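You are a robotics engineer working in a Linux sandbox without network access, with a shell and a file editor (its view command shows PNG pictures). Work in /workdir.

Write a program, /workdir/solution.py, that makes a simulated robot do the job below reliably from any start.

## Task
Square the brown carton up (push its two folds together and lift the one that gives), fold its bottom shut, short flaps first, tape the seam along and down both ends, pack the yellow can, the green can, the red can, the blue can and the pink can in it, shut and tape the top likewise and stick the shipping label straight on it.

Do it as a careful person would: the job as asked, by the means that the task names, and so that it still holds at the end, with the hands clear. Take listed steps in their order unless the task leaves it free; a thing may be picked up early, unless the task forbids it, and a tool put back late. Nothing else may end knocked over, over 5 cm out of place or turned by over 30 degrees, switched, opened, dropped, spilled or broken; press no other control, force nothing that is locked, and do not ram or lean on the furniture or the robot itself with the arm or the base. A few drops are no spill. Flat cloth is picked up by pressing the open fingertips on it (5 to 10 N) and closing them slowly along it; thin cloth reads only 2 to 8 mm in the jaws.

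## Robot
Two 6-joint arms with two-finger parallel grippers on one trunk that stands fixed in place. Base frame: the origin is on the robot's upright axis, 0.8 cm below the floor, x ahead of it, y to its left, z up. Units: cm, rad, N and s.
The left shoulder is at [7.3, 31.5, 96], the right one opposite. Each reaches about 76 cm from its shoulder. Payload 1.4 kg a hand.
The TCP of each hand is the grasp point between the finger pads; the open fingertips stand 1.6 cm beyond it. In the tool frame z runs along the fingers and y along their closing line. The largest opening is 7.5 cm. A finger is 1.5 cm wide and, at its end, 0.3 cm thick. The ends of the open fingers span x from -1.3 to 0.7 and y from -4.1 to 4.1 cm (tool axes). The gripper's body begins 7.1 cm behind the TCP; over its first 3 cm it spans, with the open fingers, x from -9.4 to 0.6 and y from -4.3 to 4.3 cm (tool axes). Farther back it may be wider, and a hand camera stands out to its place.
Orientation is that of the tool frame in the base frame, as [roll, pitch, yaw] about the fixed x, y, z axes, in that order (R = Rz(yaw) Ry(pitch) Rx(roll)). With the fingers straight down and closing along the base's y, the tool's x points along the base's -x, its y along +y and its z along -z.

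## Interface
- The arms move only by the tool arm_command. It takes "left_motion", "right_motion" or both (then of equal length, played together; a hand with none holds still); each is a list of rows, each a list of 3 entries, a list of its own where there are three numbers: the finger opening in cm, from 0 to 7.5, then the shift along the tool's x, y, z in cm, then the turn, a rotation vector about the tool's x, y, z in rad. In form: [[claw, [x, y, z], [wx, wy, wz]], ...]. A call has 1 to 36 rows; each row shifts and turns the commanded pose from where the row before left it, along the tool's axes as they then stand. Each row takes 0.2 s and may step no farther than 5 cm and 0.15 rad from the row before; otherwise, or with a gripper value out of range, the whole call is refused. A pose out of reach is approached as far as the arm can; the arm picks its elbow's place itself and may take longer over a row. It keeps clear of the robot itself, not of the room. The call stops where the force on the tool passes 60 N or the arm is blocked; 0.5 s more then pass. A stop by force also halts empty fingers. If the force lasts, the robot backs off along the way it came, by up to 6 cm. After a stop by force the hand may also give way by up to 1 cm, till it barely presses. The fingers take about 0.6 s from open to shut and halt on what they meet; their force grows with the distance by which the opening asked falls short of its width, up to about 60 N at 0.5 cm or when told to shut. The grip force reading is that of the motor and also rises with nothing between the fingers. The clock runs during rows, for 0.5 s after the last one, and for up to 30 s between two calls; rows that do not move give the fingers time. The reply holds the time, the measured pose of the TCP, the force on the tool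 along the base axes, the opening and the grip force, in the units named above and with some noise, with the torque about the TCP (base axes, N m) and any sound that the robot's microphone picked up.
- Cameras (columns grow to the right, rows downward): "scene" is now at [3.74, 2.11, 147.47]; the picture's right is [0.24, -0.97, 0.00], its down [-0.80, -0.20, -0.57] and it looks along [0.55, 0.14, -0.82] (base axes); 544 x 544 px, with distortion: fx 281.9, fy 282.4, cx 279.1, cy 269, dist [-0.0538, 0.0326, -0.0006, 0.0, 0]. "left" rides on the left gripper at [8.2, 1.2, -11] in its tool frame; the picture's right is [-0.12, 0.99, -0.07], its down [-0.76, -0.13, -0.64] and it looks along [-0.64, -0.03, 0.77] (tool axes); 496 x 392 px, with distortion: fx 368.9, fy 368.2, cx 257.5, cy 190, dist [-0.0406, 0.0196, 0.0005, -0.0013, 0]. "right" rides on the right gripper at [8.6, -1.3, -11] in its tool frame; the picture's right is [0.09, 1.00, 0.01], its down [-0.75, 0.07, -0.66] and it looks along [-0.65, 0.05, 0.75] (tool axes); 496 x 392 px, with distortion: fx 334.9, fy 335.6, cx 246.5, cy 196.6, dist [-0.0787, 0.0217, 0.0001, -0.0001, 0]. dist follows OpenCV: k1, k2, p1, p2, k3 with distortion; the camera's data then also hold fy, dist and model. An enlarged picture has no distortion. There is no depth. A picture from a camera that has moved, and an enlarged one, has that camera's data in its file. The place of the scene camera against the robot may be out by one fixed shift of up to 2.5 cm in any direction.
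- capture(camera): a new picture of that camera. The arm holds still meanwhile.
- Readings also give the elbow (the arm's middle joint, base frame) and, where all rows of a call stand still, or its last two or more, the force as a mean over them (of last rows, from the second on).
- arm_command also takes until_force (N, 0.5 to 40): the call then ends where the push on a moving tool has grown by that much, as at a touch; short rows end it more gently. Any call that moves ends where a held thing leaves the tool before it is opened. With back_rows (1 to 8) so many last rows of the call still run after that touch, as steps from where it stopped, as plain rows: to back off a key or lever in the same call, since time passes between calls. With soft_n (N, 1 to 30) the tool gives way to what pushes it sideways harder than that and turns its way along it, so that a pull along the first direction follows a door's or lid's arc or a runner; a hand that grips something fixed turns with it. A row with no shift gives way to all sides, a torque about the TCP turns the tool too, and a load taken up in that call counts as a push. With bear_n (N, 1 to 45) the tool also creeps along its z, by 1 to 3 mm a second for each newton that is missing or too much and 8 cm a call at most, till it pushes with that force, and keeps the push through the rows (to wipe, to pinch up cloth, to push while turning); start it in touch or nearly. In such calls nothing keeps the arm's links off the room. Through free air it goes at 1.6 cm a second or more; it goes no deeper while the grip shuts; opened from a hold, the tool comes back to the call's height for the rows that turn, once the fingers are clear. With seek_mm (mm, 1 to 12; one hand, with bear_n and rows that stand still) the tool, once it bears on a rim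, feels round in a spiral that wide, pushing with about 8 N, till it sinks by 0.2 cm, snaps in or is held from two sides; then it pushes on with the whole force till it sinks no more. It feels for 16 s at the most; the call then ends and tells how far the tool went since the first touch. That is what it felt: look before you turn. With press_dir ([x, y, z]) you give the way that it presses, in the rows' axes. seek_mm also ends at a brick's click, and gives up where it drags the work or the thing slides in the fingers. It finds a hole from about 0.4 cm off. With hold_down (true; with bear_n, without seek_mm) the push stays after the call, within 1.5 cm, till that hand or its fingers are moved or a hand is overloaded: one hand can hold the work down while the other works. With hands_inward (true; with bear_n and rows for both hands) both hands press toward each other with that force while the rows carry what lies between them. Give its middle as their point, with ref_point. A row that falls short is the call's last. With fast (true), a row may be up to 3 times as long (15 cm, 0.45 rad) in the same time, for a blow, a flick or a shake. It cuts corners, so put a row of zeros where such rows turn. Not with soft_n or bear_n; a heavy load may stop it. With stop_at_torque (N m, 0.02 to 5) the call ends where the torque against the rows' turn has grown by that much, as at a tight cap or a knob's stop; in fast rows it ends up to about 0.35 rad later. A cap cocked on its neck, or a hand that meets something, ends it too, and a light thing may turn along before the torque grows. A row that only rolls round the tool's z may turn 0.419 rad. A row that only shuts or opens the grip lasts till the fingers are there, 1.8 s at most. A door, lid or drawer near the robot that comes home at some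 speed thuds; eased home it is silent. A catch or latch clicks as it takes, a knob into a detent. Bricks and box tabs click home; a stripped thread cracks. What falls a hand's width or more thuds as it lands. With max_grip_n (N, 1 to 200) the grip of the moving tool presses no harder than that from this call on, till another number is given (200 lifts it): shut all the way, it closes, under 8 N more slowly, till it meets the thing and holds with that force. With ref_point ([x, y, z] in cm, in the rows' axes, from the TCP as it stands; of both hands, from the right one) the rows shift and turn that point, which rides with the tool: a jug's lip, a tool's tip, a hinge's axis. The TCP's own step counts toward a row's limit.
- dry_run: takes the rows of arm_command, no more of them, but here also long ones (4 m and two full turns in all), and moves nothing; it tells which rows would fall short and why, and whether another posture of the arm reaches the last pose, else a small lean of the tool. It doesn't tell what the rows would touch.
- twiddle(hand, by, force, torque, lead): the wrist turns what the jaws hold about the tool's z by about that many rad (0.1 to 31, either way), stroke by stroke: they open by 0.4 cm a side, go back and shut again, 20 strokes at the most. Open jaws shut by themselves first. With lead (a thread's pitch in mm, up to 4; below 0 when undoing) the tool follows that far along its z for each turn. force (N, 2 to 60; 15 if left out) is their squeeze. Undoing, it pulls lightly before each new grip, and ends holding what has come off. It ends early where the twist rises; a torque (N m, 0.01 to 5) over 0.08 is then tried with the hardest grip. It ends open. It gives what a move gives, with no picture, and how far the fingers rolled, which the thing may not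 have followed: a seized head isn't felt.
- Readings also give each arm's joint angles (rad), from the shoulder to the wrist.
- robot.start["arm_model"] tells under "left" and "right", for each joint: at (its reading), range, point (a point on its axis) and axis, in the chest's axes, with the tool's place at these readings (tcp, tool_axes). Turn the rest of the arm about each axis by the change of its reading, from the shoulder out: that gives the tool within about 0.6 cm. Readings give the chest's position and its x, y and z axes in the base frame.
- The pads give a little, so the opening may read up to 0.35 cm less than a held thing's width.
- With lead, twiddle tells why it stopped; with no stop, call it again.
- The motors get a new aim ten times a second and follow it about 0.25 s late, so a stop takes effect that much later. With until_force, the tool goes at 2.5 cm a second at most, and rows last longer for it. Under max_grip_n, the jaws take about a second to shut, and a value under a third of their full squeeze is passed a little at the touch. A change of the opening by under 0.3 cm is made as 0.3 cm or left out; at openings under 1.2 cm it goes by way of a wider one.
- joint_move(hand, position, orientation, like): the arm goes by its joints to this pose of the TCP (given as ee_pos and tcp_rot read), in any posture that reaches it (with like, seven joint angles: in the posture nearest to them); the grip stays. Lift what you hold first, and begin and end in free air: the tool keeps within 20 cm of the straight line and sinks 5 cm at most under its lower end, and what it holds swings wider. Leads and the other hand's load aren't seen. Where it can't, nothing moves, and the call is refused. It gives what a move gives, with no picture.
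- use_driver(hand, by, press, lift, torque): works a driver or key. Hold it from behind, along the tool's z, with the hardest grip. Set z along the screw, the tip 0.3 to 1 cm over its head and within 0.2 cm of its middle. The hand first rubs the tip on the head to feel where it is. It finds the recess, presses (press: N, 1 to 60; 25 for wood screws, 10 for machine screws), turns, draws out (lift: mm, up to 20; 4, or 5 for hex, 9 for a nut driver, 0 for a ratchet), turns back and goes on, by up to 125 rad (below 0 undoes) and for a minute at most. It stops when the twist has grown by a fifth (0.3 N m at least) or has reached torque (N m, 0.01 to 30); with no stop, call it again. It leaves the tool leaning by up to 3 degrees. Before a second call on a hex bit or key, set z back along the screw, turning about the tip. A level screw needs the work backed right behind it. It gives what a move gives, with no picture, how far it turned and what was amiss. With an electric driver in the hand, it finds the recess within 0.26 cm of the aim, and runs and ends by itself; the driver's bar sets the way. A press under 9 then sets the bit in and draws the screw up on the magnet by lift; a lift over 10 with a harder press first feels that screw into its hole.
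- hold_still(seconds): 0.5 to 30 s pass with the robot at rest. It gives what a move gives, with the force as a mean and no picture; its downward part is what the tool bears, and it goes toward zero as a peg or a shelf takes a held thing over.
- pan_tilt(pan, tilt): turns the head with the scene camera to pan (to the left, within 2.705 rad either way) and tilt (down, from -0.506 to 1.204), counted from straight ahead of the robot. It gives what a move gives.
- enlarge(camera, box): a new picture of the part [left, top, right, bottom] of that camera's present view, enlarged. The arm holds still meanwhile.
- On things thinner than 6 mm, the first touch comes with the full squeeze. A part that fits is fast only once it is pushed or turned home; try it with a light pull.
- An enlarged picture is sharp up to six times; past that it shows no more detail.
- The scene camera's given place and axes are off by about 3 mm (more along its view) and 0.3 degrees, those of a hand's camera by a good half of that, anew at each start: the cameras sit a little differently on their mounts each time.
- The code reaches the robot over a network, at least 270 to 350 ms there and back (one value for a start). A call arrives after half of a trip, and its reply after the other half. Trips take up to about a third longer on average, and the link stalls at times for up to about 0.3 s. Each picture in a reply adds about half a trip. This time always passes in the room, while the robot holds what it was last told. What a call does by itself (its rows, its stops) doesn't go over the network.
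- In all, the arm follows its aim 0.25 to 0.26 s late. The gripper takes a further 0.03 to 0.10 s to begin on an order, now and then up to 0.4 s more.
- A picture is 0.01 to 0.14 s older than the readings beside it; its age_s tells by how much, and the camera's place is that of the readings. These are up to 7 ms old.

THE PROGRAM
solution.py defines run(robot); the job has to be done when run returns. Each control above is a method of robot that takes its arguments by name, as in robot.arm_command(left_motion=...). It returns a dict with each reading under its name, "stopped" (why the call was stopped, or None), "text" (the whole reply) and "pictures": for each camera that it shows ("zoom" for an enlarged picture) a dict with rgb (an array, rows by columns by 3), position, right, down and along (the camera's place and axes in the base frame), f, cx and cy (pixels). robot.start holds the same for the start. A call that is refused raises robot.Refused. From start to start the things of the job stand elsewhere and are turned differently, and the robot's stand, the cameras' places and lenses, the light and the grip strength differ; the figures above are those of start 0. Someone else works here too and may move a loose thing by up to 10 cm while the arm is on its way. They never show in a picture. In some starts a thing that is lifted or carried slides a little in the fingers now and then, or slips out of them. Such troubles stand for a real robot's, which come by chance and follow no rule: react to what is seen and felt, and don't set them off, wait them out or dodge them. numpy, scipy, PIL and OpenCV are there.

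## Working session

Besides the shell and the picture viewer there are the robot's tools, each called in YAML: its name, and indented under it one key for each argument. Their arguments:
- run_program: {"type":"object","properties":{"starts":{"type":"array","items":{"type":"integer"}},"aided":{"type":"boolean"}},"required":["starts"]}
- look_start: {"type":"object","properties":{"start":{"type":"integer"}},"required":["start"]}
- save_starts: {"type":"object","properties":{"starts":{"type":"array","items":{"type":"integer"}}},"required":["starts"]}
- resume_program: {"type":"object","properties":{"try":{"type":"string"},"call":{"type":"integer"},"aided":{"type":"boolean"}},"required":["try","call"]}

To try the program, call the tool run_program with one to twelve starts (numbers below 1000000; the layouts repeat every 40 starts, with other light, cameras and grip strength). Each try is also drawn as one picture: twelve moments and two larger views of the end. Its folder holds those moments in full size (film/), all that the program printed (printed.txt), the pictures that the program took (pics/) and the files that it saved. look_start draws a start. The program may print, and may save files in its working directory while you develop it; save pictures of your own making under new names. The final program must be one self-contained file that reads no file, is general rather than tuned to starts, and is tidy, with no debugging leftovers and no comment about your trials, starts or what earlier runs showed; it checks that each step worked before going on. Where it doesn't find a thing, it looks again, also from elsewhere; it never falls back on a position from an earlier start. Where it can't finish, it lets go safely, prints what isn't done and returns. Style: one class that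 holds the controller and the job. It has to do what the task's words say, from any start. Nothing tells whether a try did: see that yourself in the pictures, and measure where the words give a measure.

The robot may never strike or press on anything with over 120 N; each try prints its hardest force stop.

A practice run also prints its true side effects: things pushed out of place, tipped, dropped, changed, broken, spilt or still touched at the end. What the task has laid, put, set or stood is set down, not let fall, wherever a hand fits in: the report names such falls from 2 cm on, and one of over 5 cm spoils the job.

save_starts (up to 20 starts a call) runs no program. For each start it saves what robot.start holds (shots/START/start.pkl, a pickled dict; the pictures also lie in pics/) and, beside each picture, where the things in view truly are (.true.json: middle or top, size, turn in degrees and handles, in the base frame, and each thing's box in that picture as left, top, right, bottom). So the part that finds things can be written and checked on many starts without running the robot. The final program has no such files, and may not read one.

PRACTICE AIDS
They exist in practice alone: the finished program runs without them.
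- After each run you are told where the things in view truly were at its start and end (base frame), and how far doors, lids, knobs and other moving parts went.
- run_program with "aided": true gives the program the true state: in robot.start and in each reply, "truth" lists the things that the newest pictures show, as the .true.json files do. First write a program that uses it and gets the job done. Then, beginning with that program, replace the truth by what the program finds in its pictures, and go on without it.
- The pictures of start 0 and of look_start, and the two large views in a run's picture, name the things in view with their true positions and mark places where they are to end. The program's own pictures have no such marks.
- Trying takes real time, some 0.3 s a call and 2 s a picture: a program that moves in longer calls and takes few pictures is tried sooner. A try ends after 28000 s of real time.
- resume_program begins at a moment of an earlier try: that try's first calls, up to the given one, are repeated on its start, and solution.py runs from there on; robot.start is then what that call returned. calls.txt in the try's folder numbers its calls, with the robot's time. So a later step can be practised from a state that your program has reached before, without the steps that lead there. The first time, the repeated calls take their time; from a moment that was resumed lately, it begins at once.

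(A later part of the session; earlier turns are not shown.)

```bash
cd /workdir && cat src/30_eyes.py src/70_label.py src/constants.py
```

```text
    # ------------------------------------------------------------------ finding things

    def shades(self, picture):
        """The picture against the table's colour, and its hue, saturation and brightness."""
        white = self.white
        if picture['camera'] != 'scene':
            pixels = picture['rgb'][:240:4, ::4].reshape(-1, 3)
            pale = pixels.min(1) > 0.7 * np.maximum(pixels.max(1), np.percentile(pixels, 60))
            white = np.median(pixels[pale] if pale.any() else pixels, axis=0)
        shade = cv2.GaussianBlur(np.float32(picture['rgb'] / (white + 1)), (0, 0), 1)
        tints = cv2.cvtColor(shade, cv2.COLOR_RGB2HSV)
        tints[..., 0] = (tints[..., 0] + 90) % 360 - 90
        return shade, tints

    def unhidden(self, picture, boxes):
        """1 where the picture shows neither the arms nor any of the boxes, else 0; at half the picture's size."""
        mask = np.float32(drawn(picture, [(corners(box), None) for box in boxes]) == 0)
        for hand in HANDS:
            load = [self.held[hand]['balls']] if self.held[hand] and picture['camera'] != hand else []
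            balls = np.vstack([hand_balls(self.opening(hand)), *load])
            points, radii = arm_balls(self.arm[hand], self.joints(hand)[None], balls)
            for point, radius in zip(points[0], radii):
                depth = (point - picture['position']) @ picture['axes'][:, 2]
                if depth > max(2 * radius, 0.6 * norm(point - picture['position'])):
                    cv2.circle(mask, np.int32(project(picture, point) / 2),
                               int(picture['focus'][0] * radius / depth / 2), 0, -1)
        return mask

    def match(self, picture, shape, guesses, reach, steps, hiding=()):
        """Fits the numbers of shape(numbers, eye) to a picture by looks and edges, within reach of one of the guesses.

        Numbers with large steps are scanned. What the picture does not tell stays as guessed.
        Also gives the share of the shape that it bears out.
        """
        def total(values, mask):
            return cv2.mean(values, mask)[0] * cv2.countNonZero(mask)

        def regions(x):
            parts = shape(x, picture['position'])
            canvas = drawn(picture, parts)
            tables = [np.uint8([0] + [part[1] == look for part in parts] + [0] * (255 - len(parts))) for look in signs]
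            return canvas, [(sign, cv2.LUT(canvas, table)) for sign, table in zip(signs.values(), tables)]

        def score(x):
            canvas, areas = regions(x)
            edges = (total(slopes[0], cv2.absdiff(canvas[1:], canvas[:-1]))
                     + total(slopes[1], cv2.absdiff(canvas[:, 1:], canvas[:, :-1])))
            return sum(total(*area) for area in areas) / density ** 2 + 0.4 * edges / density

        def best_near(guess, *spread):
            return max(around(guess, *spread), key=lambda x: score(x) - norm(x[:2] - guess[:2]))

        (shade, tints), clear = (image[::2, ::2] for image in self.shades(picture)), self.unhidden(picture, hiding)
        signs = {look: likeness(tints, look) * clear for look in {part[1] for part in shape(guesses[0], NIL)} if look}
        slopes = [np.minimum(4 * norm(np.diff(np.log(shade + 0.2), axis=k), axis=2), 1) for k in (0, 1)]
        slopes = [(s - np.median(s)) * clear[:len(s), :s.shape[1]] for s in slopes]
        slopes = [cv2.GaussianBlur(s, (0, 0), 0.8) + cv2.GaussianBlur(s, (0, 0), 4) for s in slopes]
        density = picture['focus'][0] / norm(guesses[0][:3] - picture['position']) / 2
        start = max((best_near(best_near(guess, reach, 2.5), 2, 0.5) for guess in guesses), key=score)
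        for step in 2 * [*steps[steps.max(1) > 20]]:
            start = best_near(max((start + step * t for t in np.linspace(-3, 3, 43)), key=score), 1, 0.5)
        steps = steps[steps.any(1)]
        best = start + climb(lambda amounts: score(start + amounts @ steps) - abs(amounts).sum(), len(steps)) @ steps
        areas = regions(best)[1]
        self.last_match = picture, regions(best)[0], clear, score(best)  #DEV
        return best, (sum(total(np.maximum(sign, 0), mask) for sign, mask in areas)
                      / (1 + sum(total(np.maximum(abs(sign), 0.2), mask) for sign, mask in areas)))

    def views(self):
        """Pictures of the table: from the head with the free hands out of the way, then from their cameras."""
        free = [hand for hand in HANDS if not self.held[hand] and not self.aim[hand][3].any()]
        self.park(*free)
        yield self.picture()
        for hand in free:
            for swing in (-0.5, 0.1, 0.7):
                self.travel(hand, (*forward(self.arm[hand], vec(swing, 0.4, 1, 1.45, 1.57, 0)), 7.5, NIL))
                yield self.picture(hand)
            self.park(hand)

    def spots(self, picture, look, height, size):
        """Places at a height where patches of a look and of about a radius show against the table, the best first."""
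        signs = picture | {'rgb': np.maximum(likeness(self.shades(picture)[1], look), 0)}
        view = plan_view(signs, vec(55, 0, self.table), EYE, (50, 85), 2)
        view *= cv2.fillConvexPoly(0 * view, np.int32(2 * (self.table_outline - vec(5, -85))), 1)
        view = cv2.GaussianBlur(view, (0, 0), size) - cv2.GaussianBlur(view, (0, 0), 3 * size)
        peaks = np.argwhere((view == cv2.dilate(view, np.ones((15, 15)))) & (view > 0.02))
        return [on_level(picture, project(picture, vec(5 + column / 2, row / 2 - 85, self.table)), height)
                for row, column in sorted(peaks, key=lambda peak: -view[tuple(peak)])]

    def spill(self, picture, parts, look):
        """How much of the rim round a shape has a look."""
        inside = np.uint8(drawn(picture, parts) > 0)
        rim = cv2.dilate(inside, np.ones((25, 25))) - inside
        return cv2.mean(np.maximum(likeness(self.shades(picture)[1][::2, ::2], look), 0), rim)[0]

    def locate(self, name, look, shape, guess, steps, camera, turns=(0,)):
        """The numbers (place, yaw, more) of a thing's shape.

        It is looked for with a camera, if one is named, round the guess; then all over the table, turned in all ways.
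        """
        def extent(x):
            points = np.vstack([part[0] for part in shape(x, NIL)])
            return points.mean(0), norm(points - points.mean(0), axis=1).max()

        def fitted(picture, guesses, reach):
            """What is nearer is left out, and so is the gun, whose colours are those of the carton and of a can."""
            far = norm(guesses[0][:3] - picture['position'])
            hiding = [box for key, box in others.items() if key in GUN_PARTS or norm(box[0] - picture['position']) < far]
            return self.match(picture, shape, guesses, reach, steps, hiding)

        def found_at(spot, view):
            picture = self.picture(at=spot, half=size + 5) if view['camera'] == 'scene' else view
            turned = [np.r_[guess[:3], guess[3] + rad(angle), guess[4:]] for angle in turns]
            x, borne_out = fitted(picture, [np.r_[x[:3] + spot - extent(x)[0], x[3:]] for x in turned], 7.5)
            self.seen(name, x, borne_out); self.log('spill', self.spill(picture, shape(x, picture['position']), look))  #DEV
            return x, borne_out - self.spill(picture, shape(x, picture['position']), look)

        others = {key: box for key, box in self.obstacles.items() if key.split()[0] not in name.split() + ['table']}
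        middle, size = extent(guess)
        if camera:
            numbers, share = fitted(self.picture(camera, middle if camera == 'scene' else None, size + 4), [guess], 10)
            self.seen(name, numbers, share)  #DEV
            if share > {'card': 0.15, 'tape': 0.45, 'black': 0.45}.get(look, 0.22):
                return numbers
            if name == 'carton':
                raise RuntimeError('the carton is not where it was')
        self.log('SEARCH', name)  #DEV
        for view in self.views():
            spots = [spot for spot in self.spots(view, look, middle[2], size)
                     if all(box_gap(vec(*spot[:2], box[0][2]), box) > 0 for box in others.values())]
            finds = [found_at(spot, view) for spot in spots[:3]]
            numbers, share = max(finds, key=lambda find: find[1], default=(guess, 0))
            if share > 0.35:
                return numbers
        raise RuntimeError(f'the {name} is not to be seen')

    def see_carton(self, camera='scene', any_height=False, any_flaps=False):
        """Finds the carton's pose and shear, and gives the angles that its flaps seem to have."""
        def shape(x, eye):
            p, axes = pose_of(x)
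            if not lying:
                return carton_shape((p, axes), p[2] - self.table, x[4], x[5:].clip(-15, 100), eye, bool(self.packed))
            rim = turn(1, -rad(x[4])) @ X * WIDTH / 2 + vec(0, -HEIGHT / 2, BOARD / 2)
            return carton_shape((p + axes @ rim, axes @ turn(0, np.pi / 2)), HEIGHT + FLAP, x[4], x[5:], eye)

        lying, loose = self.stance == 'lying', self.stance != 'upright' and not self.flaps.any()
        slack = [0 if lying else 35 if any_flaps else 8 * (10 < angle < 80) for angle in self.flaps]
        steps = np.diag([1, 1, 0, 0.06, (5 if loose else 1) * (self.shear > 5), *slack])
        steps[2, :3] = 2 * any_height * unit(self.carton[0] + 7.5 * self.carton[1][:, 0] - self.overview['position'])
        guess = np.r_[self.carton[0], yaw_of(self.carton), self.shear, self.flaps]
        numbers = self.locate('carton', 'card', shape, guess, steps, camera,
                              range(-75, 90, 15) if self.shear < 5 else range(-45, 60, 15))
        self.carton, self.shear = pose_of(numbers), numbers[4]
        self.obstacles['carton'] = box_round(shape(np.r_[numbers[:5], self.flaps], NIL), self.carton[1])
        return numbers[5:].clip(-15, 100)

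    def see_flaps(self):
        self.flaps = self.see_carton(None, any_flaps=True)
        self.see_carton()

    def see_can(self, colour, camera, any_size=False):
        """Finds an upright can, and gives its radius and the height of its top."""
        def shape(x, eye):
            return can_shape(x[:3], Z, x[4], x[2] - self.table, colour, eye)

        top, steps = self.cans.get(colour, (self.table + 9) * Z), np.diag([2, 2, 0, 0, 0.7 * any_size])
        steps[2, :3] = 3 * any_size * unit(top - self.overview['position'])
        numbers = self.locate(f'{colour} can', colour, shape, np.r_[top, 0, self.can_radius], steps, camera)
        self.note_can(colour, numbers[:3])
        return numbers[4], numbers[2]

    def see_gun(self, camera):
        self.gun = p, axes = pose_of(self.locate(
            'tape gun', 'tape', lambda x, eye: gun_shape(pose_of(x)), np.r_[self.gun[0], yaw_of(self.gun)],
            np.diag([1, 1, 0, 0.1]), camera, range(0, 360, 15)))
        self.obstacles |= {part: (p + axes @ middle, axes, half) for part, (middle, half) in GUN_PARTS.items()}

    def see_label(self, camera='scene'):
        self.label = pose_of(self.locate(
            'label on its feeder', 'black', lambda x, eye: label_shape(pose_of(x)),
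            np.r_[self.label[0], yaw_of(self.label)], np.diag([1, 1, 0, 0.15]), camera, range(0, 360, 15)))
        self.obstacles['feeder'] = box_round(label_shape(self.label), self.label[1])

    def label_at(self, pose):
        """The label's pose if it lies flat near the given one, else None."""
        numbers, share = self.match(self.picture(at=pose[0], half=14), lambda x, eye: label_shape(pose_of(x))[1:],
                                    [np.r_[pose[0], yaw_of(pose)]], 0, np.diag([1, 1, 0, 0.15]))
        self.seen('label', numbers, share)  #DEV
        return pose_of(numbers) if share > 0.6 else None

    def find_table_outline(self):
        """The hull of the plain, table-coloured parts of the overview."""
        view = plan_view(self.overview, vec(55, 0, self.table), EYE, (40, 85), 2).astype(np.float32)
        shade = np.log((cv2.GaussianBlur(view, (0, 0), 1) + 10) / (self.white + 10))
        change = cv2.morphologyEx(shade, cv2.MORPH_GRADIENT, np.ones((3, 3))).max(2)
        plain = opened((change < 0.1) & (np.ptp(shade, axis=2) < 0.12) & (shade.mean(2) > -0.45), 5)
        parts = [pixels / 2 + vec(15, -85) for pixels in blobs(plain)]
        parts = [part for part in parts if (abs(part - vec(52, 0)) < vec(14, 40)).all(1).sum() > 20]
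        self.table_outline = cv2.convexHull(np.vstack(parts).astype(np.float32))

    def inside_table(self, point):
        return cv2.pointPolygonTest(self.table_outline, (float(point[0]), float(point[1])), True)

    def set_table(self, height):
        """Notes the table's height, with all that stands on it; the place of work keeps off its edge."""
        rise, self.table = (height - self.table) * Z, height
        self.carton, self.gun, self.label = ((p + rise, axes) for p, axes in (self.carton, self.gun, self.label))
        self.cans = {colour: top + rise for colour, top in self.cans.items()}
        self.obstacles['table'] = (vec(60, 0, height - 5), EYE, vec(45, 90, 5))
        self.find_table_outline()
        self.bench = vec(41 + np.clip(11 - self.inside_table((41, 3)), 0, 2.5), 0, height)

    def survey(self):
        """Finds all the things. The flat carton's size in the picture tells the table's height."""
        self.set_table(USUAL_TABLE)
        self.see_carton(None)
        self.see_carton(any_height=True)
        p, axes = self.carton
        self.carton = (vec(*p[:2], self.table), axes)
        self.set_table(p[2] + 0.4)
        self.see_carton()
        self.see_gun(None)
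        self.see_label(None)
        for colour in SLOTS:
            self.see_can(colour, None)
        self.can_radius, height = np.median([self.see_can(colour, 'scene', True) for colour in SLOTS], axis=0) + 0.1
        for colour, top in self.cans.items():
            self.note_can(colour, on_level(self.overview, project(self.overview, top), height))

    # ------------------------------------------------------------------ the label

    @staticmethod
    def at_label(camera, pitch, opening):
        """The aim (label frame) with one finger over and one under the label's free end."""
        return touch(vec(1.4 - LABEL[0] / 2, 0, -0.15), turn(1, rad(pitch)) @ frame(X, camera * Y), opening)

    def laying_label(self, camera, droop, opening=0):
        """The aim (frame of the label's place) that has the far end of the drooping label on the carton."""
        return touch(5 * X - turn(1, rad(droop)) @ X * 9.5, self.at_label(camera, 22, 0)[1], opening)

    def label_plan(self):
        """The carton's pose, the side of the right hand's camera and its pitch that suit the feeder's place."""
        def worth(plan):
            pose, camera, pitch = plan
            aims = [placed(self.label, changed(self.at_label(camera, pitch, 2.5), way)) for way in (NIL, -4 * X, 10 * Z)]
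            points, radii = self.balls_at('right', *aims)
            carton = pose[0] - HEIGHT / 2 * Z, pose[1], vec(LENGTH, WIDTH, HEIGHT) / 2 + 0.3
            gap = min(*self.gaps((points, radii), 'feeder', 'carton').values(), (box_gap(points, carton) - radii).min())
            if pose is not self.carton:
                gap = min(gap, *self.gaps(self.balls_at('right', self.clasp(pose, 'right', 1)), 'carton').values())
            margin = self.margin('right', *aims, *[placed(pose, self.laying_label(camera, droop)) for droop in (8, 50)])
            return min(margin, 0.2) + min(gap, 0.7) / 5 - pitch / 200 - apart(pose, self.carton) / 300

        poses = [self.carton] + [self.on_bench(1, y, 22) for y in (3, 6, 9)]
        return max(product(poses, (-1, 1), (30, 38)), key=worth)

    def take_label(self, camera, pitch):
        aim = self.at_label(camera, pitch, 2.5)
        for _ in range(4):
            before = self.label
            self.travel('right', changed(aim, vec(-4, 0, 0.6)), self.label)
            self.see_label()
            if norm(self.label[0] - before[0]) < 1.5:
                self.move(self.label, 0.7, right=aim)
                self.move(self.label, 0.3, right=changed(aim, 0.8 * Z, 0), dwell=2)
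                self.move(self.label, 1, right=changed(aim, vec(-1, 0, 14), 0))
                balls = vec((-2, 0, -1.5), (2, -2, -3), (2, 2, -3), (1, -2, -5), (1, 2, -5)) - aim[0]
                self.held['right'] = {'name': 'label', 'tip': FINGERTIP, 'weight': 0, 'middle': NIL,
                                      'balls': np.c_[balls @ aim[1], [4] * 5]}
                self.picture('right')  #DEV
                if self.label_at(self.label) is None:
                    return
                self.held['right'] = None
        raise RuntimeError('the label could not be taken')

    def stick_label(self):
        """Lays it on a long flap from its far end on, pins it with the left hand, lets go and presses it all over."""
        def dab(x, y, height=0, force=0):
            return touch(vec(x, y, height + 0.3), frame(vec(0.08, -0.35, -1), Y), 3, -force * Z)

        self.park('left')
        self.see_label()
        pose, camera, pitch = self.label_plan()
        self.log('plan', pose[0], deg(yaw_of(pose)), camera, pitch)  #DEV
        lay = partial(self.laying_label, camera)
        self.slide_carton(pose)
        self.park('left')
        self.take_label(camera, pitch)
        self.approach(right=lambda: changed(lay(36), vec(0, -3, 5)))
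        place = (self.carton[0] - 3 * self.carton[1][:, 1], self.carton[1])
        self.move(place, 0.7, right=[lay(droop) for droop in (36, 28, 20, 14, 8)])
        self.held['right'] = None
        self.travel('left', dab(3, 0, 6), place)
        self.move(place, 1, left=[dab(3, 0), dab(3, 0, 0, 9)], dwell=1)
        self.move(place, 0.5, right=[changed(lay(8, 1.5), way) for way in (0.7 * Z, vec(-5, 0, 1.5))])
        self.nudge('right', vec(0, -3, 4))
        self.park('right')
        self.move(place, left=[dab(3, 0), dab(3, 0, 1.2)])
        for y, x in product((0, -2.5, 2.5), (3.2, 1.6, 0, -1.6, -3.2)):
            self.move(place, left=[dab(x, y, 1.2), dab(x, y), dab(x, y, 0, 12), dab(x, y, 0, 12), dab(x, y), dab(x, y, 1.2)])
        self.nudge('left', 6 * Z)
        self.park('left')
        label = self.label_at(place)
        if label is None or apart(label, place) > 3.5:
            raise RuntimeError('the label does not lie straight on the carton')

# Looks, against the colour of the table: least and most hue, saturation and brightness
LOOKS = {'card': ((8, 0.24, -1), (46, 2, 9)), 'tape': ((16, 0.5, -1), (42, 2, 9)),
         'yellow': ((37, 0.33, -1), (72, 2, 9)), 'green': ((90, 0.16, -1), (170, 2, 9)),
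         'red': ((-14, 0.35, -1), (21, 2, 9)), 'blue': ((195, 0.2, -1), (255, 2, 9)),
         'pink': ((-65, 0.13, -1), (0, 0.6, 9)), 'black': ((-99, -1, -1), (999, 2, 0.48)),
         'white': ((-99, -1, 0.6), (999, 0.22, 9)), 'any': ((-99, -1, -1), (999, 2, 9))}
USUAL_TABLE = 74

# The carton. Its frame has x along the seam and lies in the middle of the upper rim; while the carton is
# flat or on its side, it lies on the table under the middle of the lower long wall.
LENGTH, WIDTH, HEIGHT, FLAP, BOARD = 21.2, 15.2, 11.1, 7.5, 0.37
LEVER = 5.7  # from a flap's hinge to the finger that folds it
CREASED = 30  # the least angle at which a flap rests that has been folded
SPRINGING = (75, 60, 45, 30)  # the angles by which a finger follows a flap back up

# The cans: x and y in the carton, and the heading, tilt and lean that keep the hand off the upright flaps
SLOTS = {'yellow': (6.8, -3.6, 180, 44, 11), 'green': (-0.2, -3.6, 180, -3, 11), 'red': (-7, -3.6, 180, -3, 11),
         'blue': (3.9, 3.9, 90, 3, 0), 'pink': (-3.9, 3.9, 90, 3, 0)}
# Radius and depth, as shares of a can's, of the rings between its pale and its painted bands
CAN_RINGS = vec((1, 0.9), (1, 0.84), (1, 0.81), (1, 0.635), (1, 0.235), (1, 0.17), (0.85, 0.04), (0.85, 0))

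# The tape gun. Its frame lies in its middle, with x along the handle toward the roll.
GUN_ROLLER, GUN_ROLL, GUN_GRIP = vec(14.15, -5.05, 0), vec(3.4, 0.85, 0), vec(-6.2, -1.75, -0.7)
GUN_PARTS = {'gun handle': (vec(-9.05, -1.75, 0), vec(6.15, 1, 1.6)), 'gun roll': (GUN_ROLL, vec(5.1, 5.1, 2.9)),
             'gun nose': (vec(11.5, -3.5, 0), vec(3.8, 2.8, 2.9))}
GUN_BALLS = np.array([(-14, -1.75, 0, 1.6), (-11, -1.75, 0, 1.6), (13, -4, 0, 3), (9.5, -3, 0, 3)]
                     + [(3.4 + 3 * np.cos(a), 0.85 + 3 * np.sin(a), 0, 3) for a in np.arange(6) * np.pi / 3])

# The shipping label. Its frame lies in its middle, with x from the free end toward the feeder.
LABEL, FEEDER, FEEDER_MIDDLE = vec(11.4, 7.6, 0), vec(10.8, 11.8, 7.5), vec(2.95, 0, -3.75)
```

```bash
cd /workdir && cat src/55_fold.py
```

```text
    # ------------------------------------------------------------------ folding

    def crease(self, hand, flap, fork, end, give=0.13):
        """Folds a flap by the aims fork(angle, force), while the other hand leans against the push.

        The finger would slide down a stiff flap if it ran ahead, so it waits for it and pushes the harder.
        Give is how far, for each newton, the fingers and the carton yield without the joints showing it.
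        """
        def stroke(*angles, dwell=0):
            aims = [placed(self.carton, fork(a, force=force)) for a in angles]
            self.move(step=0.7, dwell=dwell, **{
                hand: [changed(aim, give * aim[3] * LEVEL, force=aim[3]) for aim in aims],
                other: [changed(hold, force=hold[3] - aim[3] * LEVEL) for aim in aims]})
            return (self.lag(other) * LEVEL - self.lag(hand)) @ unit(aims[-1][3])

        other, trouble = OTHER[hand], f'a {"long" if flap > 1 else "short"} flap does not fold'
        hold, angle, force = self.aim[other], max(self.flaps[flap], 0), 5.5 if flap > 1 else 4.5
        for _ in range(9):
            if angle > 55:
                break
            trail = stroke(angle + 10, angle + 20)
            self.log('crease', round(angle + 20), round(force, 1), round(trail, 1), self.lag(hand).round(1), self.lag(other).round(1))  #DEV
            angle, force = angle + np.clip(20 - 10 * trail, 0, 20), np.clip(force + trail, 3, 10)
        if angle <= 55:
            self.snap('trouble', self.carton[0])  #DEV
            raise RuntimeError(trouble)
        stroke(*np.linspace(angle, end, 6)[1:], dwell=2)
        self.expect(trouble, hand)

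    def splay_long_flaps(self):
        """Bends both a little outward, so that the short flaps pass between them.

        For want of reach, the empty carton is rocked toward the robot meanwhile, and it is set down square.
        """
        def pinch(hand, height, opening, angle=0, shear=0):
            out, ahead = -SIDE[hand] * Y, np.sign((self.carton[0] - ARMS[hand][1]) @ self.carton[1][:, 0]) * X
            place, lean = (2, 0.4) if hand == 'left' and not empty else (-6, 1.1)
            flap = (out + out[1] * X * rad(shear) * empty) * WIDTH / 2, rotation(np.cross(Z, out) * rad(angle))
            return placed(flap, (height * Z + place * ahead, frame(lean * ahead - Z, -ahead), opening, NIL))

        empty = not self.packed
        self.approach(**{hand: lambda hand=hand: pinch(hand, 10.5, 4.5) for hand in HANDS[::-1]})
        self.move_both(self.carton, pinch, [(9.5, 4.5), (6, 4.5)])
        self.grip(0, *HANDS)
        (p, axes), edge, shear = self.carton, vec(0, -WIDTH / 2, -HEIGHT - FLAP), 1.3 * (93 - self.shear)
        rocked = axes @ turn(0, rad(8) * empty)
        self.move_both((p + (axes - rocked) @ edge, rocked), pinch, [(6, 0, 14, shear + 5)], spin=0.06, dwell=1)
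        self.snap('splayed', p)  #DEV
        self.move_both(self.carton, pinch, [(6, 0, 3, shear)], spin=0.06)
        self.grip(3, *HANDS)
        self.move_both(self.carton, pinch, [(10.5, 3, 1)])
        self.flaps[2:] = -3

    def fold_bottom_short_flaps(self):
        """Folds both at once, and then so far into the carton that they spring back to level."""
        def fork(hand, angle, radius=LEVER, force=0, opening=3.5):
            return on_flap(SIDE[hand] * X, 0.3 * Y, angle, radius, force, opening)

        def poke(hand, angle, radius=3.6, force=0):
            tilt = np.interp(angle, (100, 140), (13, 3.5))
            return on_flap(SIDE[hand] * X, 0.3 * Y, angle, radius, force, 0, tilt, -2 * Y)

        self.turn_carton(self.on_bench(-2, 0, -90))
        self.splay_long_flaps()
        self.approach(**{hand: lambda hand=hand: fork(hand, -12, 9.5) for hand in HANDS})
        stroke = [(angle, LEVER, min(angle / 3, 3.8)) for angle in range(0, 101, 5)]
        self.move_both(self.carton, fork, [(-12, 9), (-12,), (-5,), *stroke], step=0.6, dwell=2)
        self.expect('a short flap does not fold', *HANDS)
        self.move_both(self.carton, fork, [(angle, LEVER, 0, 0) for angle in (85, 65, 45)])
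        self.move_both(self.carton, poke, [(40, 4.5)])
        self.flaps[:2] = 52
        self.see_carton()
        for deepest in (150, 165, 170):
            angles = np.linspace(55, deepest, 10)
            stroke = [(a, np.interp(a, (105, 135), (4.8, 3.6)), np.interp(a, (55, 90), (0, 4.5))) for a in angles]
            self.move_both(self.carton, poke, stroke, step=1, dwell=2)
            self.expect('a short flap does not go down', *HANDS)
            self.move_both(self.carton, poke, [(a,) for a in angles[::-2]] + [(45, 4.5)])
            self.flaps[:2] = 95
            self.see_carton()
        self.move_both(self.carton, poke, [(8, 9)])

    def turn_carton(self, goal):
        """Leads the carton by a long flap to a pose."""
        def grasp(hand, side, x, lean, camera):
            flap = side * WIDTH / 2 * Y, turn(0, side * rad(max(self.flaps[2 + (side > 0)], 0)))
            return hand, [placed(flap, (vec(x, 0, z), frame(lean * X - Z, camera * X), 5, NIL)) for z in (11, 10, 6)]

        def reach(choice):
            return self.margin(choice[0], *[placed(pose, choice[1][0]) for pose in poses])

        if apart(self.carton, goal) < 2.5:
            return
        poses = [between(self.carton, goal, t) for t in np.linspace(0, 1, 7)]
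        sides = [side for side, angle in zip((-1, 1), self.flaps[2:]) if angle < self.flaps[2:].min() + 15]
        hand, (above, near, pinch) = max(starmap(grasp, product(HANDS, sides, (-5, 5), (-0.5, 0.5), (-1, 1))), key=reach)
        self.park(OTHER[hand])
        self.approach(**{hand: lambda: above})
        self.move(self.carton, **{hand: [near, pinch]})
        self.pinch_flaps(hand)
        self.move(**{hand: [placed(between(self.carton, goal, t), changed(pinch, opening=0)) for t in np.linspace(0, 1, 7)]})
        self.grip(5, hand)
        self.move(goal, **{hand: above})
        self.carton = goal
        self.see_carton()
        if apart(self.carton, goal) > 6:
            raise RuntimeError('the carton does not follow the hand')

    def pinch_flaps(self, *hands):
        self.grip(0, *hands)
        if not all(0.12 < self.opening(hand) < 1 for hand in hands):
            raise RuntimeError('the fingers missed a flap')

    @staticmethod
    def long_fork(hand, angle, radius=LEVER, force=0, opening=3.5, shift=NIL):
        """The aim for folding the long flap on the hand's own side."""
        tilt, lean = (np.interp(angle, (0, 45), (18, 26)), 0.25) if hand == 'left' else (28, 0.2)
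        return on_flap(-SIDE[hand] * Y, lean * X, angle, radius, force, opening, tilt, shift)

    def fold_first_bottom_long_flap(self):
        """The right hand creases its flap while the left one keeps the carton from sliding."""
        if self.flaps[2] > CREASED:
            return
        left, right = (partial(self.long_fork, hand) for hand in HANDS)
        self.approach(left=lambda: left(-10, 9.5), right=lambda: right(-10, 9.5))
        self.move(self.carton, left=[left(-13, 3.5), left(0, 3.5, 0, 2.8)], right=[right(-12), right(max(self.flaps[2], 0))])
        self.crease('right', 2, right, 95, 0.24)
        self.move(self.carton, 2, left=[left(-16, 3.5), left(-10, 9.5)], right=self.letting_up('right'))
        self.flaps[2] = 48

    def letting_up(self, hand, radius=LEVER):
        """The aims by which a hand lets its long flap spring back, and leaves it."""
        return [self.long_fork(hand, a, radius, 0, 0) for a in SPRINGING] + [self.long_fork(hand, 10, 9, 0, 0)]

    def fold_last_long_flap(self):
        """The left hand creases its flap while the right one presses the other down, which keeps the carton there."""
        if self.flaps[3] > CREASED:
            return
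        left, right = (partial(self.long_fork, hand) for hand in HANDS)
        self.approach(left=lambda: left(-10, 9.5), right=lambda: right(10, 9, 0, 0))
        self.move(self.carton, left=left(-12), right=right(20, 3.2, 0, 0))
        self.move(self.carton, 0.8, left=left(max(self.flaps[3], 0)),
                  right=[right(a, 3.2, force, 0) for a, force in ((45, 2), (60, 6), (75, 9), (91, 15))])
        self.crease('left', 3, left, 95, 0.18)
        self.move(self.carton, 2, left=self.letting_up('left'), right=self.letting_up('right', 3.2))
        self.flaps[3] = 48
        if self.see_carton()[2:].min() < CREASED:
            raise RuntimeError('the long flaps are not creased')

    def turn_carton_over(self):
        """Lifts it between a left fingertip, as the pivot, and the open right fingers, which roll it round."""
        def hold(hand, height, roll, tilt, force=11, gap=0):
            wall = (WIDTH + BOARD) / 2 + gap
            if hand == 'left':
                way = turn(1, -rad(np.interp(height, (12, 29), (20, 60)))) @ -Z
                return touch(vec(0, wall, height), frame(0.4 * way - Y, -X - way[0] * Z), 0, -force * Y)
            axes = turn(0, -rad(tilt)) @ turn(1, rad(roll + 12)) @ frame(Y, X)
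            return touch(vec(0, -wall - 1.7 * np.sin(rad(tilt)), height), axes, 3.2, force * Y)

        def room(pose):
            arms = [self.balls_at(hand, *[placed(pose, hold(hand, *w)) for w in landing]) for hand in HANDS]
            return min(1, *[gap for balls in arms for gap in self.gaps(balls, 'carton').values()])

        if self.stance == 'upright':
            return
        start, top, end, down = 11.4, 29, 7.3, (-(HEIGHT + FLAP) * Z, EYE)
        landing = [(end, 180, 16), (end, 180, 16, 0), (end + 0.5, 180, 18, 0, 1.5), (end + 6, 180, 20, 0, 4)]
        self.approach(**{hand: lambda hand=hand: placed(down, hold(hand, start + 2, 22, 18, 0, 4)) for hand in HANDS})
        foot = (self.carton[0] + down[0], self.carton[1])
        goal = max(((self.bench + vec(x, y, 0), turn(2, rad(-16))) for x in (0, 2) for y in (0, 3, -2, 6)), key=room)
        self.move_both(foot, hold, [(start, 10, 15, 0, 2), (start, 0, 15, 0), (start, 0, 15)], step=0.7, dwell=1)
        self.show('squeezed')  #DEV
        self.move_both(foot, hold, [(20, 0, 8)])
        self.move_both(goal, hold, [(top, roll, 0) for roll in range(0, 181, 30)])
        self.show('rolled'); self.snap('rolled', goal[0] + 29 * Z)  #DEV
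        self.stance, self.flaps = 'upright', np.zeros(4)
        self.carton, self.shear = (goal[0] + (HEIGHT + BOARD) * Z, goal[1]), 180 - self.shear
        self.move_both(goal, hold, [(13, 180, 8)])
        self.expect('the carton has slid in the hands', *HANDS)
        self.move_both(goal, hold, landing, step=0.7)
        self.see_carton()

    def clasp(self, pose, hand, gap=0, force=0, rise=0):
        """The aim with shut fingers against a long wall of the packed carton, bearing some of its weight."""
        out, lean = -SIDE[hand] * Y, vec(0.1 + 0.3 * SIDE[hand] * yaw_of(pose), 0, -0.34)
        return placed(pose, touch(out * ((WIDTH + BOARD) / 2 + gap) + (rise - 3.5) * Z, frame(lean - out, 0.3 * Z - X),
                                  0, force * (0.22 * Z - out)))

    def slide_carton(self, goal):
        """Takes the packed carton between both hands and leads it to a pose."""
        def move(pose, *waypoints):
            self.move_both((NIL, EYE), partial(self.clasp, pose), waypoints, step=1)

        if apart(self.carton, goal) < 2:
            return
        self.approach(**{hand: lambda hand=hand: placed(undone(self.carton), self.clasp(self.carton, hand, 3, 0, 3))
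                         for hand in HANDS})
        move(self.carton, (1.7,), (0,), (0, 12))
        self.move(step=1, **{hand: [self.clasp(between(self.carton, goal, t), hand, 0, 12) for t in (0.3, 0.6, 1)]
                             for hand in HANDS})
        self.catch_up()
        move(goal, (0, 12), (0,), (1,), (2.5, 0, 4))
        self.carton = goal
        self.see_carton()
        if apart(self.carton, goal) > 3:
            raise RuntimeError('the carton does not follow the hands')

    def fold_top_short_flaps(self):
        """Folds one after the other onto the cans, and leaves one left fingertip on each, since they spring back."""
        def near(angle, radius=5.4, force=0, tilt=25):
            return on_flap(-X, 0.45 * Y, angle, radius, force, 4, tilt)

        def far(angle, radius=5.3, force=0):
            return on_flap(X, -0.3 * Y, angle, radius, force, 4, np.clip(angle / 5, 0, 12) - radius)

        def bridge(angle):
            return on_flap(X, -0.55 * Y, angle, 6.9, 0, 7.5, 0, 2.5 * Y)

        self.flaps[:2] = self.flaps[:2].clip(0, 50)
        down = np.clip(90 + 8 * (self.carton[0][2] - 0.5 - self.cans['pink'][2]), 95, 104)
        self.approach(left=lambda: far(-12, 9.5), right=lambda: near(-12, 9.5))
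        self.move(self.carton, left=[far(-24, 3.2), far(min(self.flaps[1], 30), 3)], right=[near(-14), near(self.flaps[0])])
        self.crease('right', 0, near, down, 0.18)
        self.move(self.carton, left=[far(-24, 3.2), far(-16, 5.5)], right=pressing(near(down, 5), 17))
        self.flaps[0] = down
        self.see_carton()
        self.move(self.carton, left=far(self.flaps[1]))
        self.crease('left', 1, far, down)
        self.move(self.carton, left=[far(a) for a in SPRINGING] + [bridge(35)], right=pressing(near(down, 5, 0, 40), 7))
        self.flaps[1] = 52
        self.see_carton()
        self.move(self.carton, 0.6, left=[bridge(a) for a in np.linspace(40, down, 6)] + [pressing(bridge(down), 17)])
        self.expect('the short flaps do not go down', 'left')
        self.move(self.carton, right=[changed(near(down, 5, 0, 40), way) for way in (NIL, vec(-4, -1, 2), vec(-7, -2, 10))])
        self.flaps[:2] = down
        self.see_carton()

    def fold_first_top_long_flap(self):
        """Once it is creased, it keeps the short flaps down, so that the left hand can leave them."""
        def right(angle, radius=None, force=0):
            return on_flap(-Y, 0.25 * X, angle, radius or np.interp(angle, (60, 90), (5.5, 5)), force, 3.2,
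                           np.interp(angle, (70, 90), (50, 38)))

        self.travel('right', right(-15, 9.3), self.carton)
        self.move(self.carton, right=[right(-12), right(max(self.flaps[2], 0))])
        self.crease('right', 2, right, 92)
        self.snap('long', self.carton[0])  #DEV
        hold = self.aim['left']
        self.move(left=[changed(hold), changed(hold, 10 * Z + 3 * self.carton[1][:, 1])], right=pressing(self.aim['right'], 9))
        self.move(self.carton, right=self.letting_up('right', 5))
        self.flaps[:3] = 90, 90, 48
        self.see_carton()
```

```bash
cd /workdir && cat src/50_square.py src/40_cans.py; cat tools/rips.py
```

```text
    # ------------------------------------------------------------------ squaring up

    @staticmethod
    def at_fold(hand, x, z, force=NIL):
        """Shut fingers that point down and in at a fold of the flat carton."""
        return touch(vec(x, 0, z), frame(-SIDE[hand] * X - Z, -Y), 0, force)

    def squaring_zone(self, pose):
        """Balls that cover the room needed to slide the flat carton to a pose, open it and work on it."""
        sheet = np.array([(x, y, 0.5) for x in np.linspace(-9, 24, 9) for y in np.linspace(-11.5, 11.5, 7)])
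        sweep = np.vstack([p + sheet @ axes.T for p, axes in (between(self.carton, pose, t) for t in (0.35, 0.7, 1))])
        overhang = pose[0] + np.array([(-18, y, 9) for y in range(-12, 13, 4)]) @ pose[1].T
        arms = [self.balls_at(hand, placed(pose, self.at_fold(hand, x, 0.8))) for hand, x in zip(HANDS, (-12, 27))]
        later = self.bench + vec((0, 0, 16), (-8, 14, 5), (-2, 12, 5), (5, 10, 5))
        return (np.vstack([sweep, overhang, later, arms[0][0], arms[1][0]]),
                np.r_[[2.5] * (len(sweep) + len(overhang)), 18, 8, 8, 8, arms[0][1], arms[1][1]])

    def squaring_place(self):
        """The place for the flat carton that is near the bench and has the fewest things in the way."""
        def cost(pose):
            gaps = self.gaps(self.squaring_zone(pose), 'table', 'carton')
            margin = min(self.margin(hand, placed(pose, self.at_fold(hand, x, 3))) for hand, x in zip(HANDS, (-11, 27)))
            return (sum(4 * (gap < 1) if name in SLOTS else 5 * max(2 - gap, 0) ** 2 for name, gap in gaps.items())
                    + 100 * max(0.33 - margin, 0) + norm(pose[0] - self.bench - 4 * Y) + 0.3 * abs(deg(yaw_of(pose)) + 90))

        return min(((self.bench + vec(x, y, 0), turn(2, rad(yaw))) for x in (-1, 1, 3, 5) for y in range(-2, 19, 2)
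                    for yaw in (-105, -97, -90, -83, -75)), key=cost)

    def make_room(self):
        """Stands cans aside that are in the way, and slides the flat carton to where both hands get at its folds."""
        for _ in range(4):
            place = self.squaring_place()
            zone = self.squaring_zone(place)
            self.log('place', place[0], deg(yaw_of(place)), {k: round(float(v), 1) for k, v in self.gaps(zone, 'table', 'carton').items() if v < 2})  #DEV
            for colour in sorted(SLOTS, key=lambda name: -self.cans[name][1]):
                if self.gaps(zone)[colour] < 1 or self.cans[colour][1] < 20 and self.cans[colour][0] < 60:
                    self.shift_can(colour, zone)
            self.slide_flat_carton(place)
            room = min(self.gaps(self.squaring_zone(self.carton), 'table', 'carton').values())
            self.log('room', room, apart(self.carton, place))  #DEV
            if apart(self.carton, place) < (3.5 if room > 0.2 else 1):
                return
        raise RuntimeError('the flat carton does not slide')

    def slide_flat_carton(self, place):
        def press(hand, height, force=0):
            point = vec(7.5 + 13 * SIDE[hand], np.clip(36 - start[0][0], -4.5, 7), height)
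            to_base = (ARMS[hand][1] - start[0]) @ start[1] - point
            return touch(point, downward(np.arctan2(to_base[1], to_base[0]), 3), 0, -force * Z)

        start = self.carton
        self.approach(**{hand: lambda hand=hand: press(hand, 6) for hand in HANDS})
        self.move_both(self.carton, press, [(1,), (0.8, 6)])
        self.move(**{hand: [placed(between(self.carton, place, t), press(hand, 0.8, 6)) for t in np.linspace(0, 1, 7)]
                     for hand in HANDS})
        self.catch_up()
        self.move_both(place, press, [(1,), (8,)])
        self.carton = place
        self.see_carton()

    def approach(self, **aims):
        """Takes the hands to aims in the carton's frame, and follows if the carton has been moved meanwhile."""
        for _ in range(4):
            before = self.carton
            for hand, aim in aims.items():
                self.travel(hand, aim(), self.carton)
            self.see_carton()
            if apart(self.carton, before) < 1.2:
                return
        raise RuntimeError('the carton does not stay in its place')

    def open_carton(self):
        """Pushes the folds together and lifts the one that gives till the carton is past square."""
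        def brace(force):
            return self.at_fold('left', -10.5, level['left'], vec(force, 0, -2 - force / 7))

        def lift(angle, force):
            fold = 10.3 * X + turn(1, -rad(angle)) @ X * 15
            return self.at_fold('right', fold[0], level['right'] + fold[2] - angle / 400, -force * unit(fold + 10.6 * X))

        def squeeze(steps, **options):
            self.move(self.carton, left=[brace(force * np.cos(rad(angle) / 2.5)) for angle, force in steps],
                      right=[lift(*step) for step in steps], **options)
            return norm(self.tip('left') - self.tip('right'))

        outside = {'left': -12, 'right': 27.5}
        self.approach(**{hand: lambda hand=hand: self.at_fold(hand, outside[hand], 8) for hand in HANDS})
        self.move(self.carton, **{hand: self.at_fold(hand, outside[hand], -0.5, -2 * Z) for hand in HANDS})
        self.expect('a hand does not get down to its fold', *HANDS)
        self.set_table(np.mean([self.tip(hand)[2] for hand in HANDS]))
        level, start = {hand: self.tip(hand)[2] - self.table for hand in HANDS}, self.shear
        self.log('level', self.table, level)  #DEV
        level['right'] += 0.7 - 15 * np.sin(rad(2))
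        self.move(self.carton, 0.5, right=changed(lift(start, 0), 2.2 * X))
        level['right'] -= self.lag('right')[2]
        self.move(self.carton, 0.5, left=changed(brace(0), 0.1 * Z), right=lift(start, 0))
        span = squeeze([(start, 9)])
        self.show('seated')  #DEV
        most = np.interp(start, (5, 18), (32, 20))
        squeeze([(start, most), (start + 4, most), (start + 8, 0.8 * most), (start + 17, 17)], step=0.4)
        given = span - squeeze([(max(30, start + 20), 11), (48, 9)], step=1)
        self.show('lifted %.1f' % given)  #DEV
        if not 1.3 < given < 6:
            if given < 1.3:
                squeeze([(start, 12)], step=1)
            raise RuntimeError('the fold does not give')
        squeeze([(angle, np.interp(angle, (50, 70), (7, 5))) for angle in np.linspace(56, 104, 6)], step=1, dwell=2)
        self.show('104'); self.snap('104', self.carton[0] + 7 * Z, 25)  #DEV
        self.carton = (self.carton[0] + self.carton[1][:, 0] * max(self.carton[0][1] - 5, 0), self.carton[1])
        self.move(self.carton, 1, left=changed(brace(0), 0.4 * Z, force=4 * X), right=lift(100, 5))
        self.move(self.carton, 1, left=brace(0), right=[lift(angle, force) for angle, force in ((90, 2), (75, 1), (60, 0))])
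        self.move(self.carton, left=[self.at_fold('left', -12, 1.5), self.at_fold('left', -14, 8)],
                  right=[changed(lift(60, 0), vec(3, 0, 1.5)), changed(lift(60, 0), vec(4.5, 0, 4.5))])
        self.shear = 55
        self.see_carton()
        if self.shear < 40:
            raise RuntimeError('the carton does not stay open')

    def stand_carton_up(self):
        """Takes the lying tube by its upper bottom flap and tips it onto its top flaps."""
        def pinch(tipped, pitch, lift, opening=0):
            fingers = turn(0, -rad(pitch)) @ Z
            hinge = vec(WIDTH * np.cos(rad(self.shear)), -HEIGHT - FLAP, WIDTH * np.sin(rad(self.shear)))
            return (vec(0, foot, lift) + turn(0, -rad(tipped)) @ hinge - 5.5 * fingers, frame(fingers, X), opening, NIL)

        if self.stance != 'lying':
            return
        foot = HEIGHT / 2 + FLAP
        self.park('left')
        self.approach(right=lambda: changed(pinch(0, 120, 0.5, 4), -5.5 * Y))
        self.move(self.carton, 2, right=[changed(pinch(0, 120, -0.8, 4), -4.5 * Y), pinch(0, 120, -2.3, 4)])
        self.move(self.carton, 0.5, right=pinch(0, 115, 0.3), dwell=1)
        if self.opening('right') < 0.12:
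            raise RuntimeError('the fingers missed the flap')
        axes = turn(2, rad(-45 - self.shear / 2))
        goal = (self.bench - axes @ vec(WIDTH / 2 * np.cos(rad(self.shear)), foot + WIDTH / 2 * np.sin(rad(self.shear)), 0), axes)
        self.move(step=2, right=[placed(between(self.carton, goal, t), pinch(tipped, pitch, 1.5))
                                 for tipped, pitch, t in ((20, 118, 0.2), (38, 135, 0.6), (60, 160, 1))])
        self.move(goal, 1, right=[pinch(60, 160, 0), pinch(75, 160, 0), pinch(90, 158, 0)])
        self.grip(5, 'right')
        self.nudge('right', -6 * self.aim['right'][1][:, 2])
        self.stance, self.carton = 'bottom up', (self.bench + (HEIGHT + FLAP) * Z, axes)
        self.see_carton()

    def true_carton_up(self):
        """Shears the standing tube by its short flaps until it springs back to square."""
        def pinch(hand, shear, height, opening):
            half = turn(2, rad(shear - 90) / 2)
            return half.T @ X * SIDE[hand] * LENGTH / 2 + (6 + height) * Z, half @ frame(0.5 * Y - Z, -Y), opening, NIL

        beyond = 53
        for slack in (4.5, 7, 9):
            self.approach(**{hand: lambda hand=hand: placed((NIL, turn(2, rad(self.shear - 90) / 2)), pinch(hand, self.shear, 5, 5))
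                             for hand in HANDS[::-1]})
            self.move_both((self.carton[0], self.carton[1] @ turn(2, rad(self.shear - 90) / 2)), pinch, [(self.shear, 4, 5), (self.shear, 0, 5)])
            self.pinch_flaps(*HANDS)
            way = np.sign(90 - self.shear)
            self.carton, self.shear = (self.bench + vec(-2, 0, HEIGHT + FLAP), turn(2, -np.pi / 2)), 90
            self.move_both(self.carton, pinch, [(90, 1, 0), (90 + way * beyond / 2, 1, 0), (90 + way * beyond, 1, 0)], spin=0.08, dwell=2)
            self.snap('sheared', self.carton[0])  #DEV
            self.move_both(self.carton, pinch, [(90 + way * beyond / 2, 1, 0), (90, 1, 0), (90, 0, 0)], spin=0.08)
            self.grip(4, *HANDS)
            self.move_both(self.carton, pinch, [(90, 5, 4)])
            self.see_carton()
            if abs(self.shear - 91) < slack:
                return
            beyond = 57 if np.sign(90 - self.shear) == way else 30
        raise RuntimeError('the carton does not stay square')

    # ------------------------------------------------------------------ cans

    def note_can(self, colour, top):
        half = vec(self.can_radius, self.can_radius, (top[2] - self.table) / 2)
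        self.cans[colour], self.obstacles[colour] = top, (top - half[2] * Z, EYE, half)

    @staticmethod
    def at_can(top, heading, tilt, opening=7.5):
        """The aim with the finger pads just below the shoulder of an upright can."""
        axes = downward(heading, tilt)
        return top - (2.1 + tilt / 50) * Z - axes[:, 2], axes, opening, NIL

    @staticmethod
    def before_can(aim):
        """The aim from which the hand's camera sees the can that it is about to grip."""
        return changed(aim, aim[1] @ vec(3, 0, -6) + 1.5 * Z)

    def can_grasp(self, hand, colour, top, tilts, lift=12):
        """The best tilt and aim for a can with its top at a point, or None."""
        choice = []
        for tilt in tilts:
            for heading in rad(np.arange(0, 360, 10)):
                aim = self.at_can(top, heading, tilt)
                margin = self.margin(hand, aim, changed(aim, lift * Z))
                if margin > 0.1:
                    gap = min(self.gaps(self.balls_at(hand, aim, self.before_can(aim)), colour).values())
                    choice += [(min(gap, 1.5) + 3 * min(margin, 0.5) - abs(tilt - 15) / 40, tilt, aim)] * int(gap > -0.3)
        return max(choice, key=lambda entry: entry[0])[1:] if choice else None

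    def take_can(self, hand, colour, tilt):
        """Grips a can and gives the aim in which it was gripped."""
        for _ in range(4):
            top = self.cans[colour]
            grasp = self.can_grasp(hand, colour, top, [tilt]) or self.can_grasp(hand, colour, top, [tilt], 0)
            if grasp is None:
                raise RuntimeError(f'the {colour} can is out of reach')
            self.travel(hand, self.before_can(grasp[1]))
            self.see_can(colour, hand)
            if norm(self.cans[colour] - top) < 1.5 and norm(self.tip(hand) - top) < 10:
                aim = changed(grasp[1], self.cans[colour] - top)
                self.move(**{hand: [changed(aim, 4.5 * Z), aim]})
                self.grip(0, hand)
                self.show('gripped', [hand])  #DEV
                if abs(self.opening(hand) - 2 * self.can_radius) < 0.8:
                    axis = (np.linspace(self.cans[colour], vec(*self.cans[colour][:2], self.table), 5) - aim[0]) @ aim[1]
                    self.held[hand] = {'name': f'{colour} can', 'from': aim, 'tip': axis[4], 'top': axis[0], 'weight': 2,
                                       'middle': axis[2], 'balls': np.c_[axis[1:4], [self.can_radius + 0.4] * 3]}
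                    del self.obstacles[colour]
                    return aim
                self.grip(7.5, hand)
                self.nudge(hand, 7 * Z)
        raise RuntimeError(f'the {colour} can could not be gripped')

    def set_can_down(self, hand, colour, aim, opening):
        self.move(step=0.8, **{hand: [changed(aim, 1.2 * Z, 0), changed(aim, -0.1 * Z, 0, -2 * Z)]})
        self.note_can(colour, aim[0] + aim[1] @ self.held[hand]['top'])
        self.held[hand] = None
        self.move(dwell=3, **{hand: changed(aim, opening=opening)})

    def shift_can(self, colour, zone=None):
        """Stands a can on a free spot outside a zone of balls, if possible where it can be gripped for packing.

        A can that only the right hand reaches is just brought within reach of the left one.
        """
        def tilts_at(hand, place, tilts=(0, 15, 30, 45, 55, 63)):
            return [tilt for tilt in tilts if self.can_grasp(hand, colour, place, [tilt], 3)]

        top = self.cans[colour]
        spots = np.array([(x, y, top[2]) for x in range(22, 68, 2) for y in range(-16, 70, 2)
                          if (y > 20 or x > 60) and self.inside_table((x, y)) > 6])
        boxes = [box for name, box in self.obstacles.items() if name not in (colour, 'table')]
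        ways = np.linspace(top, spots, 25) * LEVEL + (self.table + 2.5) * Z
        room = np.min([box_gap(ways, box) for box in boxes], axis=0) - self.can_radius
        free, allowed = room.min(0) > np.minimum(room[0], 1) - 0.1, room[-1] > 2
        for depth in (0, 4, 8) if zone else ():
            allowed &= (norm(spots[:, None] - depth * Z - zone[0], axis=-1) - zone[1]).min(1) > self.can_radius + 2.5
        cost = norm(spots - top, axis=1) + 25 * ~free + 10 * np.maximum(4.5 - room[-1], 0)
        distance = norm((spots - ARMS['left'][1]) * LEVEL, axis=1)
        for hand, reach, next_tilts in (('left', 44, SLOTS[colour][3:4]), ('left', 60, (15, 45, 55)), ('right', 62, (45, 55))):
            tilts = tilts_at(hand, top)
            for i in np.argsort(cost + 2 * np.maximum(distance - reach, 0)) if tilts else ():
                if allowed[i] and norm(spots[i] - top) > 3 and tilts_at('left', spots[i], next_tilts):
                    grasp = self.can_grasp(hand, colour, top, tilts_at(hand, spots[i], tilts), 3)
                    if grasp:
                        return self.carry_can(hand, colour, grasp[0], spots[i], free[i])
        raise RuntimeError(f'there is no free spot for the {colour} can')

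    def carry_can(self, hand, colour, tilt, spot, way_free):
        """Takes a can to a spot, just above the table where the way is free."""
        top = self.cans[colour]
        start, end = self.take_can(hand, colour, tilt), self.can_grasp(hand, colour, spot, [tilt], 3)[1]
        postures = np.linspace(*(inverse(self.arm[hand], *aim[:2])[0] for aim in (start, end)), 9)
        way = [(start[0] + (end[0] - start[0]) * k / 8 + 1.8 * Z, downward(yaw_of(forward(self.arm[hand], q)), tilt), 0, NIL)
               for k, q in enumerate(postures)]
        if way_free and norm(self.cans[colour] - top) < 1 and self.margin(hand, *way) > 0.05 \
                and min(self.gaps(self.balls_at(hand, start, *way)).values()) > -0.3:
            self.move(step=2.5, **{hand: way})
        else:
            self.nudge(hand, 11 * Z)
            self.travel(hand, changed(end, 11 * Z, 0))
        self.set_can_down(hand, colour, end, 7.5)
        self.nudge(hand, 7 * Z)
        if hand == 'right':
            self.park(hand)

    def pack_can(self, colour):
        def over_slot(rise, opening=0):
            """High up, the arm does not reach with its fingers straight down, so that the can goes in aslant."""
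            high = np.interp(rise, (10, 20), (0, 1))
            top = vec(x, y, 2 * BOARD - HEIGHT + self.can_radius * np.sin(rad(lean))) + turn(0, -rad(lean)) @ Z * height
            slant = turn(1, -high * rad(max(20 - tilt, 0))) @ turn(0, -rad(lean))
            return placed((top * vec(1 - high / 2, 1 - high, 1) + rise * Z, slant),
                          self.at_can(NIL, rad(heading), tilt, opening))

        x, y, heading, tilt, lean = SLOTS[colour]
        for _ in range(2):
            if self.can_grasp('left', colour, self.cans[colour], [tilt]) is None:
                self.shift_can(colour)
        self.take_can('left', colour, tilt)
        height, loose = self.cans[colour][2] - self.table, self.opening('left') + 0.9
        self.nudge('left', 11 * Z, 2.5)
        self.approach(left=lambda: over_slot(20.5))
        self.picture('left')  #DEV
        self.move(self.carton, left=[over_slot(rise) for rise in (20, 10)], step=2)
        self.move(self.carton, left=over_slot(2), step=1)
        self.snap('in', self.carton[0]); self.show('in', ['left'])  #DEV
        self.set_can_down('left', colour, placed(self.carton, over_slot(0)), loose)
        del self.obstacles[colour]
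        self.show('set', ['left'])  #DEV
        self.move(self.carton, left=[over_slot(rise, loose) for rise in (1, 2, 3, 10, 15)], step=2)
        self.packed.append(colour)
import sys,glob,re
for d in sorted(sum((glob.glob('/workdir/runs/'+a+'*') for a in sys.argv[1:]),[])):
    o=''; n=0
    for l in open(d+'/log.txt'):
        m=re.search(r'roll \[.*\] at \[(.*?)\].*rips (\d+)',l)
        if 'snap' in l and 'TEXT' in l: o+=' SNAP'
        if m:
            x,y,z=map(float,m[1].split()); n+=int(m[2])
            if int(m[2]): o+=' %s(%.1f,%.1f)'%(m[2],x,z)
        if 'cut TRUE' in l or ('TROUBLE' in l and o): print(d[14:],n,o); o=''; n=0
```

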